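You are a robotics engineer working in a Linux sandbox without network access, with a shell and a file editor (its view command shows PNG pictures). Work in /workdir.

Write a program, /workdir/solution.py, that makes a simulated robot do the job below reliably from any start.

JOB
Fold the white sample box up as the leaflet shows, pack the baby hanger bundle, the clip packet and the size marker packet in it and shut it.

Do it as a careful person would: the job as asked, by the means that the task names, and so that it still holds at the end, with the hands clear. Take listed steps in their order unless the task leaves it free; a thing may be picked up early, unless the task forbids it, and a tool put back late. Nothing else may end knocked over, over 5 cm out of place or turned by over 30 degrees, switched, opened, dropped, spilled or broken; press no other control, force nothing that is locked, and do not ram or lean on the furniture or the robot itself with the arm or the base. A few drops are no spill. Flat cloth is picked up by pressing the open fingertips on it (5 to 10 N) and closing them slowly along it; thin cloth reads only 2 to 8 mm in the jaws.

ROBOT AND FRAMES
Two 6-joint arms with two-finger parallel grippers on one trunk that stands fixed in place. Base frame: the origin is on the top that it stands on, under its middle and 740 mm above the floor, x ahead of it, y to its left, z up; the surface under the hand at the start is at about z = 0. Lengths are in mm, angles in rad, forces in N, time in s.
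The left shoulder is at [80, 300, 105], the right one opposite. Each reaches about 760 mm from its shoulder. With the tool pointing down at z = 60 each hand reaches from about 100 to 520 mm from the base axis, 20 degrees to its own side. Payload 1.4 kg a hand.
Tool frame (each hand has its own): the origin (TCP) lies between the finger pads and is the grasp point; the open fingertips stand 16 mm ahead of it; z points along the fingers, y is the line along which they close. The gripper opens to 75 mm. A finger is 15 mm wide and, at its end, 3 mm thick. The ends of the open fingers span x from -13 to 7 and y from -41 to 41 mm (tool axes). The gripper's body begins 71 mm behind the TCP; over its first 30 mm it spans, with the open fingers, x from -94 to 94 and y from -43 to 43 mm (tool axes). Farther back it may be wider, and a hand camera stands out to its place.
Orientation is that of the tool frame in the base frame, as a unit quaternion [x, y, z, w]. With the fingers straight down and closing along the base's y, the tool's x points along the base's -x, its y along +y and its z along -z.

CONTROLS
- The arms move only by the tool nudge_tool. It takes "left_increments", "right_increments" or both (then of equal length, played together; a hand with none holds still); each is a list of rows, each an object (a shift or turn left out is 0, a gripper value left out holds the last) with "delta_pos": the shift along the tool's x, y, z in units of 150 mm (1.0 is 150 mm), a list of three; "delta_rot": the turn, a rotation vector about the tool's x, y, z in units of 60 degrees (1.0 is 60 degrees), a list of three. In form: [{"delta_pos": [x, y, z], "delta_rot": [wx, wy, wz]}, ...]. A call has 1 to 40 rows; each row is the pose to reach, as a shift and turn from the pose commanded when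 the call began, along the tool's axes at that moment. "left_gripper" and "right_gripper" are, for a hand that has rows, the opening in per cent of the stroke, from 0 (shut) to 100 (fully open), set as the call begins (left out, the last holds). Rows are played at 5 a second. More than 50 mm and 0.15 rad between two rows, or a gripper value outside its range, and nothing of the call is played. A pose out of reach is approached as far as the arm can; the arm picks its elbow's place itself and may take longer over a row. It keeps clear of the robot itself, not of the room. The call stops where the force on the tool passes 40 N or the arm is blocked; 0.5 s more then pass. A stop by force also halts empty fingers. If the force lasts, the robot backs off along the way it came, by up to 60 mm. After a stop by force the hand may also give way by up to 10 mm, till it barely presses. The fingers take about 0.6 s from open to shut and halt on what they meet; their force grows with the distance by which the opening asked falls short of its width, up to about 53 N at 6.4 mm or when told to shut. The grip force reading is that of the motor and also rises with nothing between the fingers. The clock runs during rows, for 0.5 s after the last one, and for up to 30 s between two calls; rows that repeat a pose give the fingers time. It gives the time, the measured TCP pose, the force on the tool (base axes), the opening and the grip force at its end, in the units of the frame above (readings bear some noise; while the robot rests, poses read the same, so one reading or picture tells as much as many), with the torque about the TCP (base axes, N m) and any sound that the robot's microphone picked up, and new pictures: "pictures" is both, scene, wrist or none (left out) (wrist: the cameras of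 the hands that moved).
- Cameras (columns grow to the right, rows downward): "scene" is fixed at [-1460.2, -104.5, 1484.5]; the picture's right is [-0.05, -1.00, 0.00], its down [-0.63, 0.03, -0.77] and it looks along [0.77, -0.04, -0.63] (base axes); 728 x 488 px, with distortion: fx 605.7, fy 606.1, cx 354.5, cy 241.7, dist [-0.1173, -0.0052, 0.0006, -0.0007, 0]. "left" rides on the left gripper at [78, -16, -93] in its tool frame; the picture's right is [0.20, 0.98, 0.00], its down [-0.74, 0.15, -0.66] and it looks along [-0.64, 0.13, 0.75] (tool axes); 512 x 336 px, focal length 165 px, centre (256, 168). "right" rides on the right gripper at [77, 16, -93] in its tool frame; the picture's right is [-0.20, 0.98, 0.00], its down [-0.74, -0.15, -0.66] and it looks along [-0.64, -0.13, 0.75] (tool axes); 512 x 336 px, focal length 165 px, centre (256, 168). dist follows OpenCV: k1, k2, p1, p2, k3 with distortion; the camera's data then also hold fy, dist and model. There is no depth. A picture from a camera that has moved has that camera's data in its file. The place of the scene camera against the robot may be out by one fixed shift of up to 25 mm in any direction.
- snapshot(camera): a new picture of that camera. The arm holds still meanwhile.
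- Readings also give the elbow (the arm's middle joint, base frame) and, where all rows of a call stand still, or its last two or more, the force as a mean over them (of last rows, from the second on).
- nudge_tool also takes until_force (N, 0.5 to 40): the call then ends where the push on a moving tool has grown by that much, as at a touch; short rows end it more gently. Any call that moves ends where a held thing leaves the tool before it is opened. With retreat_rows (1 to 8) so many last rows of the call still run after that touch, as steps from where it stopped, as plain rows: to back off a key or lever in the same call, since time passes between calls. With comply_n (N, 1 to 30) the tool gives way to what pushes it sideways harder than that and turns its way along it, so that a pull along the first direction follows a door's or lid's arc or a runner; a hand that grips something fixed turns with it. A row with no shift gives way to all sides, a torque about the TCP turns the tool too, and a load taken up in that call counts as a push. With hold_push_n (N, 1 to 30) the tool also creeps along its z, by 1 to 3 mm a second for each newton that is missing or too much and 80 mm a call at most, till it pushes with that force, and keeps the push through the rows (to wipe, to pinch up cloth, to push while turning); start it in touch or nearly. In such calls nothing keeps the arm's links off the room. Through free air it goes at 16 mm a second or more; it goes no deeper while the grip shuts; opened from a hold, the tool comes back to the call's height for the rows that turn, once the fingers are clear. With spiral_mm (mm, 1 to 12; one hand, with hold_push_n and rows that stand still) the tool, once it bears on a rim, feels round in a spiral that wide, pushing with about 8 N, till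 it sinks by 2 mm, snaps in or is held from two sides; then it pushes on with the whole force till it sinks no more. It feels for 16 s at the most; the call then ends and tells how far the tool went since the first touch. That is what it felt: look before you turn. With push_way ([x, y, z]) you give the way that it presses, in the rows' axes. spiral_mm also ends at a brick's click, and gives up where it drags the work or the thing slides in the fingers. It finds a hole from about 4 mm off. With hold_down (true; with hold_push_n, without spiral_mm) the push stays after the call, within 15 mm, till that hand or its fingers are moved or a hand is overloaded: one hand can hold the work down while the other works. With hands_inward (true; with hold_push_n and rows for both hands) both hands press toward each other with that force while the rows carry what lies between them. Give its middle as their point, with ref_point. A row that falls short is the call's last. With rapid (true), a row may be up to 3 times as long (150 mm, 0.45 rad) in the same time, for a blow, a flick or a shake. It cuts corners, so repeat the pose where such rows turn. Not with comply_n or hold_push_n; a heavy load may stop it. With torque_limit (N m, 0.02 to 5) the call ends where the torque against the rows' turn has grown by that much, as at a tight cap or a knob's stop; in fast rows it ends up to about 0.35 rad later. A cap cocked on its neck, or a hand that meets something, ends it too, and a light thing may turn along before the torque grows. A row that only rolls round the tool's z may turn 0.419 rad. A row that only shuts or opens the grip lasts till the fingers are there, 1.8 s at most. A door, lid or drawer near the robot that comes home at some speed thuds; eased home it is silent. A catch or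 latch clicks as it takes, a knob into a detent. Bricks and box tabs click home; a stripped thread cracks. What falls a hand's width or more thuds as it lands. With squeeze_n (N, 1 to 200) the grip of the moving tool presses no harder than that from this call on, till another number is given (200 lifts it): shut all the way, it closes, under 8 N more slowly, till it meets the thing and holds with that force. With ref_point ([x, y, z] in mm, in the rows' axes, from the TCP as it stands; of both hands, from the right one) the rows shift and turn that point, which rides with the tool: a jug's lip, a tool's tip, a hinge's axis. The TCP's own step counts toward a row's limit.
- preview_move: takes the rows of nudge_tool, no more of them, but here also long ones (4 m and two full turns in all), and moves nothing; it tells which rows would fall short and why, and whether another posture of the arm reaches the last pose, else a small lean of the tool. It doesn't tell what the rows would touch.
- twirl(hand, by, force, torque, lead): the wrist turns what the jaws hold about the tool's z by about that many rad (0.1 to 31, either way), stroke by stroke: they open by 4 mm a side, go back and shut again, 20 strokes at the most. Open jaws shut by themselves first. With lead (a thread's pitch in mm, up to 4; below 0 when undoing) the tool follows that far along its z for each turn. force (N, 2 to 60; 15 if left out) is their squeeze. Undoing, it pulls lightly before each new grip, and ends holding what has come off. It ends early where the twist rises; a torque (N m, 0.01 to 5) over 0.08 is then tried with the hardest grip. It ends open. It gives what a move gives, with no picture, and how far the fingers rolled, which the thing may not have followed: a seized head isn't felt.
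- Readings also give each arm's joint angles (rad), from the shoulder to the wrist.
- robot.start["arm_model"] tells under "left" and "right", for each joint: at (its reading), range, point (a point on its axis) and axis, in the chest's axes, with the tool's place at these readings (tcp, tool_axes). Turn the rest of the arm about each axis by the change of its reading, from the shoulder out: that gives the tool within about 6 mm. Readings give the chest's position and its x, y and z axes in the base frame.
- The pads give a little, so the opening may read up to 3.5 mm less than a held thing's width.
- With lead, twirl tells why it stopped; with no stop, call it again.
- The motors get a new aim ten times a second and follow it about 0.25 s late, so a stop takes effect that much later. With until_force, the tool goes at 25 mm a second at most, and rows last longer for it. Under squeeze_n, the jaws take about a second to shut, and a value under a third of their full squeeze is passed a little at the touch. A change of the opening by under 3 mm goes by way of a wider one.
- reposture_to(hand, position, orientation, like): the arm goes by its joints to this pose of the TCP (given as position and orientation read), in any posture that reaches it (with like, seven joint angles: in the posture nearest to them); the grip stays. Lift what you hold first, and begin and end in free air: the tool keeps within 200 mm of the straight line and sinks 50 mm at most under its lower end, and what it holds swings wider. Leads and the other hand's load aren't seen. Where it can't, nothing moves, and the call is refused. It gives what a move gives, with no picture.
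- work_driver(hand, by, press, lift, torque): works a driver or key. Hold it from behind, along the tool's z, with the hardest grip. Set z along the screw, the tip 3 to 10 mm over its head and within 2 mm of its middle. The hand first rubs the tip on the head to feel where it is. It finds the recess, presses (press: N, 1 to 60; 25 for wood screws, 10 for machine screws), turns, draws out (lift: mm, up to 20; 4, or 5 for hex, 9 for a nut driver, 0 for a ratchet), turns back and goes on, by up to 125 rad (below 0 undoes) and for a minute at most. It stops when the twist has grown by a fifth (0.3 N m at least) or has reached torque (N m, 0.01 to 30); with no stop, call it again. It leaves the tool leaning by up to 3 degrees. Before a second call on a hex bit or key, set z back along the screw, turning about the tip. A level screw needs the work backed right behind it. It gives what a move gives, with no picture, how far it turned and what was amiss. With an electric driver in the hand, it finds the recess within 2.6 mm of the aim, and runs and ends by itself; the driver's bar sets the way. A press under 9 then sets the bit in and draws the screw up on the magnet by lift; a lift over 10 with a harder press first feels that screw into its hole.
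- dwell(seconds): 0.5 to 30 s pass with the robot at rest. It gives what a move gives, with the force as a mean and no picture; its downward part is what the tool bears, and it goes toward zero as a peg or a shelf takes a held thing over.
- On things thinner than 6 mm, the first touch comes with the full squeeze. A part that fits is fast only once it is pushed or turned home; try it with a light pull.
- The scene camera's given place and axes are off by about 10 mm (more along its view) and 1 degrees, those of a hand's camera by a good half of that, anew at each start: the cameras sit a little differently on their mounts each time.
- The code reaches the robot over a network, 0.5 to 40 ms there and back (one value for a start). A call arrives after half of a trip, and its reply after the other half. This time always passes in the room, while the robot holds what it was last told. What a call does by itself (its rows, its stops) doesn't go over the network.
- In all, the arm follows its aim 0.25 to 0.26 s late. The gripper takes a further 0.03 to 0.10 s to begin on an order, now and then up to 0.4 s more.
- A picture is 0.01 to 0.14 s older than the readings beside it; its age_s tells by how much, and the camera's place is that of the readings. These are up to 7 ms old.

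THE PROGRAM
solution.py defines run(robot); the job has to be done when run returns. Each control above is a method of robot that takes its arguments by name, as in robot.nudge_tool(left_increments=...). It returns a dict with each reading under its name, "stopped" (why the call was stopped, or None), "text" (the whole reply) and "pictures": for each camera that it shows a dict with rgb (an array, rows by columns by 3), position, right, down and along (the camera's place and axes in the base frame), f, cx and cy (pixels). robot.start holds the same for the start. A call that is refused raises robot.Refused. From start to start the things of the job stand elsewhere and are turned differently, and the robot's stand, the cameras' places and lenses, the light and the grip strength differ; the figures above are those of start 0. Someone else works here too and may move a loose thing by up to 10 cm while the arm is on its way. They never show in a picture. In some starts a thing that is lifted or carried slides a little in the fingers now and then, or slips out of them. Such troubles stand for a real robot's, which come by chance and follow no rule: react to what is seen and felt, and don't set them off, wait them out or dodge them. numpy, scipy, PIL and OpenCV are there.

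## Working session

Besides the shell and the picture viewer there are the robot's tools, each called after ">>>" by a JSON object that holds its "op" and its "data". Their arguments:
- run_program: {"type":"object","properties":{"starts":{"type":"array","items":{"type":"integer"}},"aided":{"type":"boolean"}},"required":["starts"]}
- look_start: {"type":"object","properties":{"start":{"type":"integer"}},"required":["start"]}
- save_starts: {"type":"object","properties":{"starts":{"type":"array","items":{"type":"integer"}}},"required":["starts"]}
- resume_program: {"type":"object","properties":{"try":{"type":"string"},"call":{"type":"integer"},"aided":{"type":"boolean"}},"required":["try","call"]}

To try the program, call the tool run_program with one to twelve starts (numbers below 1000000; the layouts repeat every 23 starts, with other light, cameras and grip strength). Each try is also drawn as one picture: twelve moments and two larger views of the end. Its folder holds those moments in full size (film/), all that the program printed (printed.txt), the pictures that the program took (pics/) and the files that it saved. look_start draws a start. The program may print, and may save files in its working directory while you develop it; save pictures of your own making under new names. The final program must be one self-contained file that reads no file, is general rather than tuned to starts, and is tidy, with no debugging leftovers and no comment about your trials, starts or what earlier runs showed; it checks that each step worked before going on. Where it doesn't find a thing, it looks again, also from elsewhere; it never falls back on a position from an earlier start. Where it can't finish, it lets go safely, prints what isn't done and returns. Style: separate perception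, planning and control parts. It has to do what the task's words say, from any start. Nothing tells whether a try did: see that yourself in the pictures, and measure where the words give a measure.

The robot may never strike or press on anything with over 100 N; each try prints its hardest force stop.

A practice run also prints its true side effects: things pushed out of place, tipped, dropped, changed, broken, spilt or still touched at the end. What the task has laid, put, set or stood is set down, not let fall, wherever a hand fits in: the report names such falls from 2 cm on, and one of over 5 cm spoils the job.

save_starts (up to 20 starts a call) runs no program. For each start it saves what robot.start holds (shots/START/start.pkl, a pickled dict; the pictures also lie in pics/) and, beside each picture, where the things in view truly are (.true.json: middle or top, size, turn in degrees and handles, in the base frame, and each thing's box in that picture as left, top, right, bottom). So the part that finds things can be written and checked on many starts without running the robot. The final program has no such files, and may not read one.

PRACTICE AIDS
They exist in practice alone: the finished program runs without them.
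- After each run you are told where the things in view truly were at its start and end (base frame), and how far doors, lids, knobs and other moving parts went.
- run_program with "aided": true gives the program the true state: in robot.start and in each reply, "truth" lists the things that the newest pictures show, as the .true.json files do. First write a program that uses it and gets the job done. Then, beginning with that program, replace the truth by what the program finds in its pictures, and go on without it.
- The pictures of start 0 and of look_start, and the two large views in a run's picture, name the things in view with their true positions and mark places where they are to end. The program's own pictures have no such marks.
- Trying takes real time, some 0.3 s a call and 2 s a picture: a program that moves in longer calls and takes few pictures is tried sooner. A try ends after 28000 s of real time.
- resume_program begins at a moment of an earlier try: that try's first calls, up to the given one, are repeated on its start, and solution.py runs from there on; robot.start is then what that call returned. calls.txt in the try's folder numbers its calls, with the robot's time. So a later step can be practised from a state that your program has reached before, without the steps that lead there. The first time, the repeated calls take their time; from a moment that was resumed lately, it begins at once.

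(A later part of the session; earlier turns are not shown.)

```bash
cd /workdir && cat src/a_geometry.py src/c_planning.py
```

```text
"""Fold the white sample box, pack three things in it and shut it.

Parts: geometry (poses, arm and box models), perception, planning, control and the job.
Lengths are in mm. Angles are in degrees, except for joint angles, which are in radians.
"""
import itertools

import cv2
import numpy as np
from scipy import ndimage
from scipy.optimize import least_squares
from scipy.spatial import ConvexHull
from scipy.spatial.transform import Rotation

# ======================================================================================
# Geometry: poses
# ======================================================================================

X, Y, Z = np.eye(3)


class Failure(Exception):
    """A step could not be done."""


def sind(angle):
    return np.sin(np.radians(angle))


def cosd(angle):
    return np.cos(np.radians(angle))


def wrap(angle):
    return (angle + 180.0) % 360.0 - 180.0


def unit(v):
    return np.asarray(v, float) / np.linalg.norm(v, axis=-1, keepdims=True)


def pose(rotation=np.eye(3), position=(0, 0, 0)):
    T = np.eye(4)
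    T[:3, :3], T[:3, 3] = rotation, position
    return T


def shift(x=0.0, y=0.0, z=0.0):
    return pose(position=(x, y, z))


def turn(axis, angle, at=(0, 0, 0)):
    """The turn by an angle about an axis through a point."""
    R = cv2.Rodrigues(unit(axis) * np.radians(angle))[0]
    return pose(R, np.asarray(at, float) - R @ at)


def flat_pose(x, y, yaw):
    return shift(x, y) @ turn(Z, yaw)


def yaw_of(T):
    return np.degrees(np.arctan2(T[1, 0], T[0, 0]))


def inverse(T):
    return pose(T[:3, :3].T, -T[:3, :3].T @ T[:3, 3])


def apply(T, points):
    return np.asarray(points, float) @ T[:3, :3].T + T[:3, 3]


def rotation_vector(R):
    return Rotation.from_matrix(R).as_rotvec()


def between(A, B, share):
    step = cv2.Rodrigues(rotation_vector(A[:3, :3].T @ B[:3, :3]) * share)[0]
    return pose(A[:3, :3] @ step, A[:3, 3] * (1 - share) + B[:3, 3] * share)


def gap(A, B):
    """Distance and angle between two poses."""
    cosine = (np.trace(A[:3, :3].T @ B[:3, :3]) - 1) / 2
    return np.linalg.norm(A[:3, 3] - B[:3, 3]), np.degrees(np.arccos(np.clip(cosine, -1, 1)))


# ======================================================================================
# Geometry: the arms
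# ======================================================================================

HANDS = ('left', 'right')
ARM_BASE = {'left': np.array([60.0, 300.0, 105.0]), 'right': np.array([60.0, -300.0, 105.0])}
LINKS = np.array([[0, 0, 0], [20, 0, 0], [0, 0, 264], [-60, 0, 245], [0, 0, 74.3], [0, 0, 0]])
JOINT_AXES = np.array([Z, Y, Y, Y, -X, Z])
WRIST_TO_TCP = np.array([45.0, 0.0, 165.6])
JOINT_LOW = np.array([-2.58, -1.535, 0.45, -1.535, -1.535, -2.059])
JOINT_HIGH = np.array([2.58, 2.059, 3.054, 1.535, 1.535, 2.059])
JOINT_STIFFNESS = np.array([80.0, 80.0, 80.0, 10.0, 10.0, 10.0])
MAX_GIVE = 98.0
STROKE = 75.0
FINGERTIP = np.array([-6.0, 0.0, 16.0])
DOWN = pose(np.diag([-1.0, 1.0, -1.0]))


def chain(hand, q):
    """The points and axes of the joints and the pose of the tool, for one or many postures."""
    q = np.asarray(q)
    R, p = np.broadcast_to(np.eye(3), q.shape[:-1] + (3, 3)), ARM_BASE[hand]
    points, axes = [], []
    for k, (link, axis) in enumerate(zip(LINKS, JOINT_AXES)):
        p = p + R @ link
        points.append(p)
        axes.append(R @ axis)
        cross, angle = np.cross(np.eye(3), axis), q[..., k, None, None]
        R = R @ (np.eye(3) + np.sin(angle) * cross + (1 - np.cos(angle)) * (cross @ cross))
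    tool = np.zeros(q.shape[:-1] + (4, 4))
    tool[..., :3, :3], tool[..., :3, 3], tool[..., 3, 3] = R, p + R @ WRIST_TO_TCP, 1.0
    return np.stack(points, -2), np.stack(axes, -2), tool


def tool_pose(hand, q):
    return chain(hand, q)[2]


def joints_for(hand, poses):
    """Joint angles for a tool pose or an array of them; NaN where it is out of reach."""
    poses = np.asarray(poses)
    x_axis, z_axis = poses[..., :3, 0], poses[..., :3, 2]
    wrist = poses[..., :3, 3] - poses[..., :3, :3] @ WRIST_TO_TCP - ARM_BASE[hand]
    swing = np.arctan2(wrist[..., 1], wrist[..., 0])
    c, s = np.cos(swing), np.sin(swing)
    sideways = np.arcsin(np.clip(c * z_axis[..., 1] - s * z_axis[..., 0], -1, 1))
    pitch = np.arctan2(c * z_axis[..., 0] + s * z_axis[..., 1], z_axis[..., 2])
    pitch = (pitch + np.pi / 4) % (2 * np.pi) - np.pi / 4
    unrolled = np.stack([c * np.cos(pitch), s * np.cos(pitch), -np.sin(pitch)], -1)
    roll = np.arctan2((x_axis * np.cross(z_axis, unrolled)).sum(-1), (x_axis * unrolled).sum(-1))
    upper, fore, last = LINKS[2, 2], np.linalg.norm(LINKS[3]), LINKS[4, 2]
    out = np.hypot(wrist[..., 0], wrist[..., 1]) - LINKS[1, 0] - last * np.sin(pitch)
    up = wrist[..., 2] - last * np.cos(pitch)
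    cosine = (out ** 2 + up ** 2 - upper ** 2 - fore ** 2) / (2 * upper * fore)
    bend = np.where(np.abs(cosine) <= 1, np.arccos(np.clip(cosine, -1, 1)), np.nan)
    shoulder = np.arctan2(out, up) - np.arctan2(fore * np.sin(bend), upper + fore * np.cos(bend))
    elbow = bend + np.arctan2(-LINKS[3, 0], LINKS[3, 2])
    return np.stack([swing, shoulder, elbow, pitch - shoulder - elbow, sideways, roll], -1)


def joint_margin(q):
    """Degrees left to the nearest joint limit."""
    return np.nan_to_num(np.degrees(np.minimum(q - JOINT_LOW, JOINT_HIGH - q).min(-1)), nan=-90.0)


def compliance(hand, q, point):
    """How far a point of the tool gives way to a force, in mm a newton."""
    points, axes, tool = chain(hand, q)
    levers = np.cross(axes, apply(tool, point) - points)
    return levers.T @ (levers / JOINT_STIFFNESS[:, None]) / 1000.0


def joint_give(hand, q, push):
    """How far the soft joints must be overdriven for a push: a force and the tool point where it acts."""
    points, axes, tool = chain(hand, q)
    torques = (np.cross((apply(tool, push[1]) - points) / 1000.0, push[0]) * axes).sum(1)
    give = torques / JOINT_STIFFNESS
    return give * min(1.0, MAX_GIVE / max(gap(tool, tool_pose(hand, q + give))[0], 1.0))


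# ======================================================================================
# Geometry: the box
# ======================================================================================
# Box frame: origin under the middle of the floor, x to its right, y toward the lid.
# Crease frame of a panel: x along its crease, y into the panel, z out of its inner face.

CARD = 3.0


class Panel:
    """A panel of the blank, given by its crease and its outline as the blank lies flat."""

    def __init__(self, parent, crease, outward, outline):
        outward = np.array([*outward, 0.0])
        self.parent = parent
        self.flat = pose(np.stack([np.cross(outward, Z), outward, Z], 1), (*crease, CARD / 2))
        corners = np.c_[np.array(outline, float), np.full(len(outline), CARD / 2)]
        self.outline = apply(inverse(self.flat), corners)
        self.length = self.outline[:, 1].max()


def symmetric(right_half):
    return right_half + [(-x, y) for x, y in reversed(right_half)]


def make_panels():
    panels = {
        'floor': Panel(None, (0, 0), (0, 1), symmetric([(111.5, -91.5), (111.5, 91.5)])),
        'front wall': Panel('floor', (0, -91.5), (0, -1), symmetric([(111.8, -91.5), (111.8, -149.7)])),
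        'wall top': Panel('front wall', (0, -149.7), (0, -1), symmetric([(109.2, -149.7), (109.2, -156.5)])),
        'inner wall': Panel('wall top', (0, -156.5), (0, -1), symmetric([(109.2, -156.5), (106.3, -212.8)])),
        'back wall': Panel('floor', (0, 91.5), (0, 1), symmetric([(111.5, 91.5), (111.5, 149.6)])),
        'lid': Panel('back wall', (0, 149.6), (0, 1), symmetric([(107.3, 149.6), (107.3, 323.0)])),
        'tuck': Panel('lid', (0, 323.0), (0, 1), symmetric([(102.5, 323.0), (90.8, 373.1)])),
    }
    side = [(111.5, -88.2), (169.9, -88.2), (169.9, 88.2), (111.5, 88.2)]
    ear = [(114.3, 88.2), (168.0, 88.2), (168.0, 128.3), (158.0, 148.4), (114.3, 148.4)]
    wing = [(107.1, 155.9), (121.2, 159.5), (135.8, 173.5), (157.4, 211.2), (157.4, 297.1), (107.1, 317.0)]
    for name, s in (('left', -1), ('right', 1)):
        panels[f'{name} side'] = Panel('floor', (s * 111.5, 0), (s, 0), [(s * x, y) for x, y in side])
        panels[f'{name} lid wing'] = Panel('lid', (s * 107.1, 254.0), (s, 0), [(s * x, y) for x, y in wing])
        for end, e in (('front', -1), ('back', 1)):
            panels[f'{name} {end} ear'] = Panel(f'{name} side', (s * 141.0, e * 88.2), (0, e),
                                                [(s * x, e * y) for x, y in ear])
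    return panels


PANELS = make_panels()
CREASES = [name for name in PANELS if name != 'floor']
STEPS = {name: inverse(PANELS[p.parent].flat) @ p.flat for name, p in PANELS.items() if p.parent}


class Box:
    """Where the box lies and how far each crease is folded."""

    def __init__(self, place, angles=None):
        self.place = place
        self.angles = {name: 0.0 for name in CREASES} | dict(angles or {})

    def folded(self, angles):
        return Box(self.place, self.angles | angles)

    def moved(self, place):
        return Box(place, self.angles)

    def crease(self, name):
        """The crease frame that a panel would have if it were not folded."""
        return self.panel(PANELS[name].parent) @ STEPS[name]

    def panel(self, name, angle=None):
        if name == 'floor':
            return self.place @ PANELS[name].flat
        return self.crease(name) @ turn(X, self.angles[name] if angle is None else angle)

    def panels(self):
        frames = {'floor': self.panel('floor')}
        for name in CREASES:
            frames[name] = frames[PANELS[name].parent] @ STEPS[name] @ turn(X, self.angles[name])
        return frames


# ======================================================================================
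# Planning: clearance and free paths
# ======================================================================================

LEAFLET_SIZE = (420.0, 193.0, 265.0)
LEAFLET_LEAN = 21.0
# Spheres (x, y, z, radius) round the gripper and round one finger, in tool axes.
BODY_SPHERES = np.array([(x, y, -88, 19) for x in (-76, -45, -14) for y in (-25, 25)]
                        + [(x, y, -77, 7) for x in (-88, -66, -44, -22, 0) for y in (-37, 37)]
                        + [(-45, 0, -115, 35), (-45, 0, -145, 35), (30, 0, -108, 20), (58, 0, -104, 20)], float)
CAMERA_SPHERE = {'left': (80, -16, -100, 24), 'right': (80, 16, -100, 24)}
FINGER_SPHERES = np.array([(2, 3, -15, 4), (-16, 3, -15, 4), (-34, 3, -15, 4), (-2, 8, -40, 8), (-28, 8, -40, 8),
                           (-54, 8, -40, 8), (-5, 12, -60, 12), (-38, 12, -60, 12), (-72, 12, -60, 12)], float)
POLE_SPHERES = np.array([(0, 0, 10, 55), (0, 0, 60, 40)] + [(-0.3 * z, 0, z, 32) for z in range(100, 600, 40)], float)
BASE_RADIUS = 42.0


def arm_spheres(hand, q, opening):
    """Centres and radii of spheres that cover an arm from its shoulder to near its fingertips."""
    points, axes, tool = chain(hand, q)
    fingers = FINGER_SPHERES + (0, opening / 2, 0, 0)
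    on_tool = np.vstack([fingers, fingers * (1, -1, 1, 1), BODY_SPHERES, CAMERA_SPHERE[hand]])
    centres = [on_tool[:, :3] @ np.swapaxes(tool[..., :3, :3], -1, -2) + tool[..., None, :3, 3]]
    radii = [on_tool[:, 3]]
    shoulder, elbow, pitch, wrist = (points[..., k, None, :] for k in range(1, 5))
    forearm = elbow + 0.057 * (pitch - elbow) - 0.231 * np.cross(axes[..., 2, None, :], pitch - elbow)
    motor = wrist + 66 * axes[..., 4, None, :]
    for start, end, shares, radius in ((wrist, motor, (0, 0.5, 1), 38), (motor, pitch, (0.5, 1), 38),
                                       (pitch, forearm, (0.2, 0.4, 0.6, 0.8, 1), 34),
                                       (elbow, shoulder, (0, 0.2, 0.4, 0.6, 0.8), 38)):
        shares = np.array(shares, float)[:, None]
        centres.append(start * (1 - shares) + end * shares)
        radii.append(np.full(len(shares), radius))
    return np.concatenate(centres, -2), np.concatenate(radii)


def segment_distance(points, start, end):
    way = end - start
    share = np.clip(((points - start) * way).sum(-1) / (way * way).sum(-1), 0, 1)
    return np.linalg.norm(points - start - share[..., None] * way, axis=-1)


def self_clearance(hand, q):
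    """How far the hand stays outside the zone that the robot keeps free round its upper arm and base."""
    points, _, tool = chain(hand, q)
    marks = np.array([(*CAMERA_SPHERE[hand][:3], 72, 92), (-94, 0, -88, 124, 135), (0, 0, -88, 104, 115),
                      (0, 40, 0, 80, 92), (0, -40, 0, 80, 92)], float)
    places = marks[:, :3] @ np.swapaxes(tool[..., :3, :3], -1, -2) + tool[..., None, :3, 3]
    to_arm = segment_distance(places, points[..., None, 1, :], points[..., None, 2, :]) - marks[:, 3]
    to_base = segment_distance(places, ARM_BASE[hand] - 150 * Z, ARM_BASE[hand]) - marks[:, 4]
    return np.minimum(np.minimum(to_arm, to_base).min(-1), 3 * (156 - np.degrees(q[..., 2])))


def base_spheres(hand):
    return np.array([(*ARM_BASE[hand][:2], z, BASE_RADIUS) for z in (20, 60, 110)])


def block_distance(points, frame, low, high):
    local = (points - frame[:3, 3]) @ frame[:3, :3]
    outside = np.maximum(low - local, local - high)
    return np.linalg.norm(np.maximum(outside, 0), axis=-1) + np.minimum(outside.max(-1), 0)


def sphere_distance(points, spheres):
    return (np.linalg.norm(points[..., None, :] - spheres[:, :3], axis=-1) - spheres[:, 3]).min(-1)


def leaflet_distance(points, leaflet):
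    local = (points - leaflet[:3, 3]) @ leaflet[:3, :3]
    width, depth, height = LEAFLET_SIZE
    face = -(local[..., 1] + depth / 2) * cosd(LEAFLET_LEAN) + local[..., 2] * sind(LEAFLET_LEAN)
    outside = np.stack([np.abs(local[..., 0]) - width / 2, np.maximum(face, local[..., 1] - depth / 2),
                        local[..., 2] - height], -1)
    return np.linalg.norm(np.maximum(outside, 0), axis=-1) + np.minimum(outside.max(-1), 0)


def box_distance(points, box, ignore=()):
    nearest = np.full(points.shape[:-1], 1e3)
    for name, frame in box.panels().items():
        if name not in ignore:
            outline = PANELS[name].outline
            nearest = np.minimum(nearest, block_distance(points, frame, outline.min(0) - Z * CARD / 2,
                                                         outline.max(0) + Z * CARD / 2))
    return nearest


class World:
    """What is known of the things on the table."""

    def __init__(self):
        self.box = None
        self.leaflet = None
        self.items = {}

    def clearance(self, hand, q, opening, box=None, ignore=(), other=None):
        """The least distance of an arm to all else, for one or many postures."""
        centres, radii = arm_spheres(hand, np.nan_to_num(q), opening)
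        fixed = np.vstack([POLE_SPHERES, base_spheres(other_hand(hand))] + ([] if other is None else [other]))
        distance = np.minimum(centres[..., 2], sphere_distance(centres, fixed))
        if self.leaflet is not None:
            distance = np.minimum(distance, leaflet_distance(centres, self.leaflet))
        if box is not None:
            distance = np.minimum(distance, box_distance(centres, box, ignore))
        return np.minimum((distance - radii).min(-1), self_clearance(hand, np.nan_to_num(q)))

    def tip_clearance(self, hand, q, opening, box):
        tool = tool_pose(hand, q)
        tips = np.array([FINGERTIP + (0, side * (opening / 2 + 1.5), 0) for side in (-1, 1)] + [FINGERTIP])
        tips = tips @ np.swapaxes(tool[..., :3, :3], -1, -2) + tool[..., None, :3, 3]
        distance = tips[..., 2] if box is None else np.minimum(tips[..., 2], box_distance(tips, box))
        if self.leaflet is not None:
            distance = np.minimum(distance, leaflet_distance(tips, self.leaflet))
        return distance.min(-1)


def other_hand(hand):
    return HANDS[hand == 'left']


def joint_line(hand, postures, shift_a_row=36.0, turn_a_row=7.0):
    """Rows along straight lines in joint space."""
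    rows = []
    for a, b in zip(postures, postures[1:]):
        tools = tool_pose(hand, np.linspace(a, b, 7))
        steps = np.array([gap(A, B) for A, B in zip(tools, tools[1:])]).max(0) * 6
        count = int(max(steps[0] / shift_a_row, steps[1] / turn_a_row, np.degrees(np.abs(b - a).max()) / 9)) + 1
        rows += list(np.linspace(a, b, count + 1)[1:])
    return np.array(rows)


def free_path(world, hand, start, goal, opening, other, extra=None):
    """Rows of a joint path that keeps clear of everything; extra gives further clearances."""
    def room(q):
        values = np.minimum(world.clearance(hand, q, opening, world.box, other=other),
                            world.tip_clearance(hand, q, opening, world.box) - 5)
        return values if extra is None else np.minimum(values, extra(q))

    def leg_ok(a, b):
        count = int(np.degrees(np.abs(b - a)) @ (0.8, 0.8, 0.6, 0.4, 0.3, 0.2)) // 2 + 3
        q = np.linspace(a, b, count)
        values = room(q)
        travelled = np.linspace(0, 1, count) * count
        needed = np.minimum(np.minimum(values[0] - 2 + travelled, values[-1] - 2 + travelled[::-1]), 18)
        return (values >= needed).all()

    def length(*postures):
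        return sum(np.abs(b - a) @ (1, 1, 1, 0.6, 0.5, 0.3) for a, b in zip(postures, postures[1:]))

    if leg_ok(start, goal):
        return joint_line(hand, [start, goal])
    random = np.random.default_rng(0)
    spread = np.array([0.25, 0.35, 0.35, 0.4, 0.4, 0.4])
    shares = random.choice([0, 0.5, 1], (400, 1))
    vias = start * (1 - shares) + goal * shares + (0, -0.2, -0.1, 0, 0, 0) + spread * random.normal(size=(400, 6))
    vias = np.clip(vias, JOINT_LOW + 0.08, JOINT_HIGH - 0.08)
    vias = sorted(vias[room(vias) > 20], key=lambda via: length(start, via, goal))
    from_start, to_goal = [], []
    for via in vias[:150]:
        first, second = leg_ok(start, via), leg_ok(via, goal)
        if first and second:
            return joint_line(hand, [start, via, goal])
        from_start += [via] * int(first)
        to_goal += [via] * int(second)
    for a, b in sorted(itertools.product(from_start[:25], to_goal[:25]), key=lambda ab: length(start, *ab, goal))[:150]:
        if leg_ok(a, b):
            return joint_line(hand, [start, a, b, goal])
    raise Failure(f'no free path for the {hand} arm')
```

```bash
cd /workdir && cat src/d_control.py exp/dbg.py
```

```text
# ======================================================================================
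# Control
# ======================================================================================

FRICTION_BAND = np.radians([0.35, 0.9, 0.95, 0.85, 0.75, 0.75])
ROW_SHIFT, ROW_TURN, ROWS_A_SECOND, ROWS_A_CALL = 45.0, 8.0, 5, 40


class Arm:
    """One arm, commanded in true poses: joint offsets, friction and give are made up for."""

    def __init__(self, hand):
        self.hand = hand
        self.offsets = np.zeros(6)
        self.lead = np.zeros(6)
        self.give = np.zeros(6)
        self.read = self.goal = self.command = None
        self.opening = self.force = None

    def update(self, reply):
        hand = self.hand
        read = pose(Rotation.from_quat(reply[hand + '_orientation']).as_matrix(), reply[hand + '_position'])
        self.read = joints_for(hand, read)
        self.opening = reply[hand + '_grip_width']
        self.force = np.array(reply[hand + '_ft_force'])
        if self.command is None:
            self.restart()

    def restart(self):
        """Take the present pose as the commanded one."""
        self.goal, self.command = self.read.copy(), tool_pose(self.hand, self.read)
        self.lead, self.give = np.zeros(6), np.zeros(6)

    @property
    def joints(self):
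        return self.read + self.offsets

    @property
    def tool(self):
        return tool_pose(self.hand, self.joints)

    @property
    def aim(self):
        return tool_pose(self.hand, self.goal + self.offsets)

    def line(self, poses, speed=120.0, spin=35.0):
        """Joint angles, one set a row, along straight lines through the poses."""
        rows, last = [], self.aim
        for T in poses:
            distance, angle = gap(last, T)
            count = max(1, int(np.ceil(ROWS_A_SECOND * max(distance / speed, angle / spin) - 1e-6)))
            rows += [between(last, T, (k + 1) / count) for k in range(count)]
            last = T
        path = joints_for(self.hand, rows)
        if np.isnan(path).any():
            raise Failure(f'the {self.hand} hand cannot reach where it is needed')
        return list(path)

    def commands(self, path, push):
        """Commanded poses for a joint path; push is the force (and its tool point) at its end."""
        rows, give = [], self.give
        for k, q in enumerate(path):
            wanted = np.zeros(6)
            if push is not None:
                wanted = joint_give(self.hand, q, push)
            share = min(1.0, (k + 1) / min(3, len(path)))
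            self.give = wanted * share + give * (1 - share)
            self.lead = np.clip(self.lead + 3 * (q - self.offsets - self.goal), -FRICTION_BAND, FRICTION_BAND)
            self.goal = q - self.offsets
            T = tool_pose(self.hand, np.clip(self.goal + self.lead + self.give, JOINT_LOW, JOINT_HIGH))
            last = rows[-1] if rows else self.command
            distance, angle = gap(last, T)
            count = int(max(distance / ROW_SHIFT, angle / ROW_TURN)) + 1
            rows += [between(last, T, (i + 1) / count) for i in range(count)]
        return rows


class Rig:
    """Both arms and the cameras."""

    def __init__(self, robot):
        self.robot = robot
        self.arms = {hand: Arm(hand) for hand in HANDS}
        self.take(robot.start if 'left_position' in robot.start else robot.dwell(seconds=0.5))

    def take(self, reply):
        self.reply = reply
        for arm in self.arms.values():
            arm.update(reply)
        return reply

    def play(self, hand, path, opening=None, push=None, hold=0, pictures=None, **options):
        """Run one arm along a joint path. Gives the reason if it was stopped."""
        arm = self.arms[hand]
        rows = arm.commands(path, push)
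        rows += rows[-1:] * hold
        if opening is not None:
            options[hand + '_gripper'] = float(np.clip(100 * opening / STROKE, 0, 100))
        for first in range(0, len(rows), ROWS_A_CALL):
            part = rows[first:first + ROWS_A_CALL]
            steps = [inverse(arm.command) @ T for T in part]
            options[hand + '_increments'] = [
                {'delta_pos': (T[:3, 3] / 150).tolist(),
                 'delta_rot': (np.degrees(rotation_vector(T[:3, :3])) / 60).tolist()} for T in steps]
            if pictures and first + ROWS_A_CALL >= len(rows):
                options['pictures'] = pictures
            reply = self.take(self.robot.nudge_tool(**options))
            stopped = reply['stopped']
            if stopped:
                arm.restart()
                return stopped
            arm.command = part[-1]
        return None

    def move(self, hand, poses, speed=120.0, spin=35.0, **options):
        poses = [poses] if isinstance(poses, np.ndarray) else poses
        return self.play(hand, self.arms[hand].line(poses, speed, spin), **options)

    def grip(self, hand, opening, hold=2, **options):
        arm = self.arms[hand]
        return self.play(hand, [arm.goal + arm.offsets], opening, hold=hold, **options)


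    def follow(self, hand, target, force, point=FINGERTIP, ways=(X, Y, Z), limit=30.0, **options):
        """Move to a pose against a load. Gives the force that would have made the tool point arrive."""
        arm, ways = self.arms[hand], np.array(ways)
        self.move(hand, target, push=(force, point), **options)
        miss = apply(arm.aim, point) - apply(arm.tool, point)
        force = force + ways.T @ np.linalg.solve(ways @ compliance(hand, arm.joints, point) @ ways.T, ways @ miss)
        return force * min(1.0, limit / max(np.linalg.norm(force), 1e-6))
import pickle,copy
np.set_printoptions(suppress=True,precision=1,linewidth=200)
DQ={12:{'right':[-0.2,-1.4,2.2,-2.6,-0.9,2.9],'left':[0]*6}}
def I(v): return '['+' '.join(str(int(round(x))) for x in v)+']'
def NM(t): return t['name'].replace('white sample box','').replace('lid flap','tuck').strip() or 'box'
class Dbg(Rig):
    th={};log=[];n=-1
    def take(s,r):
        if r.get('truth'): s.th={NM(t):t for t in r['truth']}|({} if 0 else {k:v for k,v in s.th.items() if k not in [NM(t) for t in r['truth']]})
        s.n+=1
        for l in r.get('text','').split('\n'):
            if 'sound' in l or 'heard' in l or 'click' in l: print('  SOUND',l[:150])
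        if r.get('stopped'):
            print('  STOP',r['stopped'][:90]);s.stops=s.__dict__.get('stops',0)+1
            if s.stops>s.__dict__.get('maxstops',0): Rig.take(s,r);s.tell('stop',s.__dict__.get('lasth','right'));raise Failure('stop')
        for k in r:
            if 'out of reach' in k: print('  SHORT',r[k][:160])
        return Rig.take(s,r)
    def calib(s,k=12):
        for h in HANDS: s.arms[h].offsets=np.radians(DQ[k][h])
    def snap(s,cam):
        r=s.robot.snapshot(camera=cam);s.n+=1
        if r.get('truth'): s.th=s.th|{NM(t):t for t in r['truth']}
        return r['pictures'][cam]
    def box(s,**kw):
        b=s.th['box'];return Box(flat_pose(*b['centre'][:2],b['yaw']),{n:t['now'] for n,t in s.th.items() if 'now' in t}|kw)
    def tell(s,tag,h='right',F=None):
        a=s.arms[h];T=a.tool;b=s.th['box'];Bi=inverse(s.box().place if F is None else F);R=Bi[:3,:3]
        ang=' '.join(''.join(w[0] for w in n.split())+f"={t['now']:.0f}" for n,t in s.th.items() if 'now' in t and abs(t['now']-s.__dict__.setdefault('shown',{}).get(n,0))>1.0)
        s.shown.update({n:t['now'] for n,t in s.th.items() if 'now' in t and abs(t['now']-s.shown.get(n,0))>1.0})
        bs=f"{I(b['centre'])}{b['yaw']:.0f}"+(f" t{b['tilt']}" if b['tilt'] else '')
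        print(f"{s.n} {tag} tip{I(apply(Bi@T,FINGERTIP))} e{I(R@(T[:3,3]-a.aim[:3,3]))}{gap(T,a.aim)[1]:.0f}d F{I(R@a.force)} M{I(100*R@s.reply[h+'_moment'])} g{a.opening:.1f}/{s.reply[h+'_grip_force']:.0f} {bs if bs!=s.__dict__.get('bs') else ''} {ang}");s.bs=bs
        s.log.append(dict(n=s.n,arms=copy.deepcopy({k:v.__dict__ for k,v in s.arms.items()}),tag=tag,h=h,q=a.joints,qc=joints_for(h,a.command)+a.offsets,goal=a.goal+a.offsets,F=a.force,M=s.reply[h+'_moment'],th=s.th,g=a.opening));pickle.dump(s.log,open('log.pkl','wb'))
    def wait(s,t): s.take(s.robot.dwell(seconds=t))
    def resync(s,h):
        for d in (1,-1,1,-1):
            r=s.robot.nudge_tool(**{h+'_increments':[{'delta_pos':[0,0,-d*12/150],'delta_rot':[0,0,0]}]},until_force=0.5);s.n+=1;Rig.take(s,r)
            if r['stopped']: break
        s.arms[h].restart()
    def play(s,h,*a,**k): s.lasth=h;return Rig.play(s,h,*a,**k)
def run(robot):
    try: main(robot)
    except Failure as e: print('FAIL',e)
```

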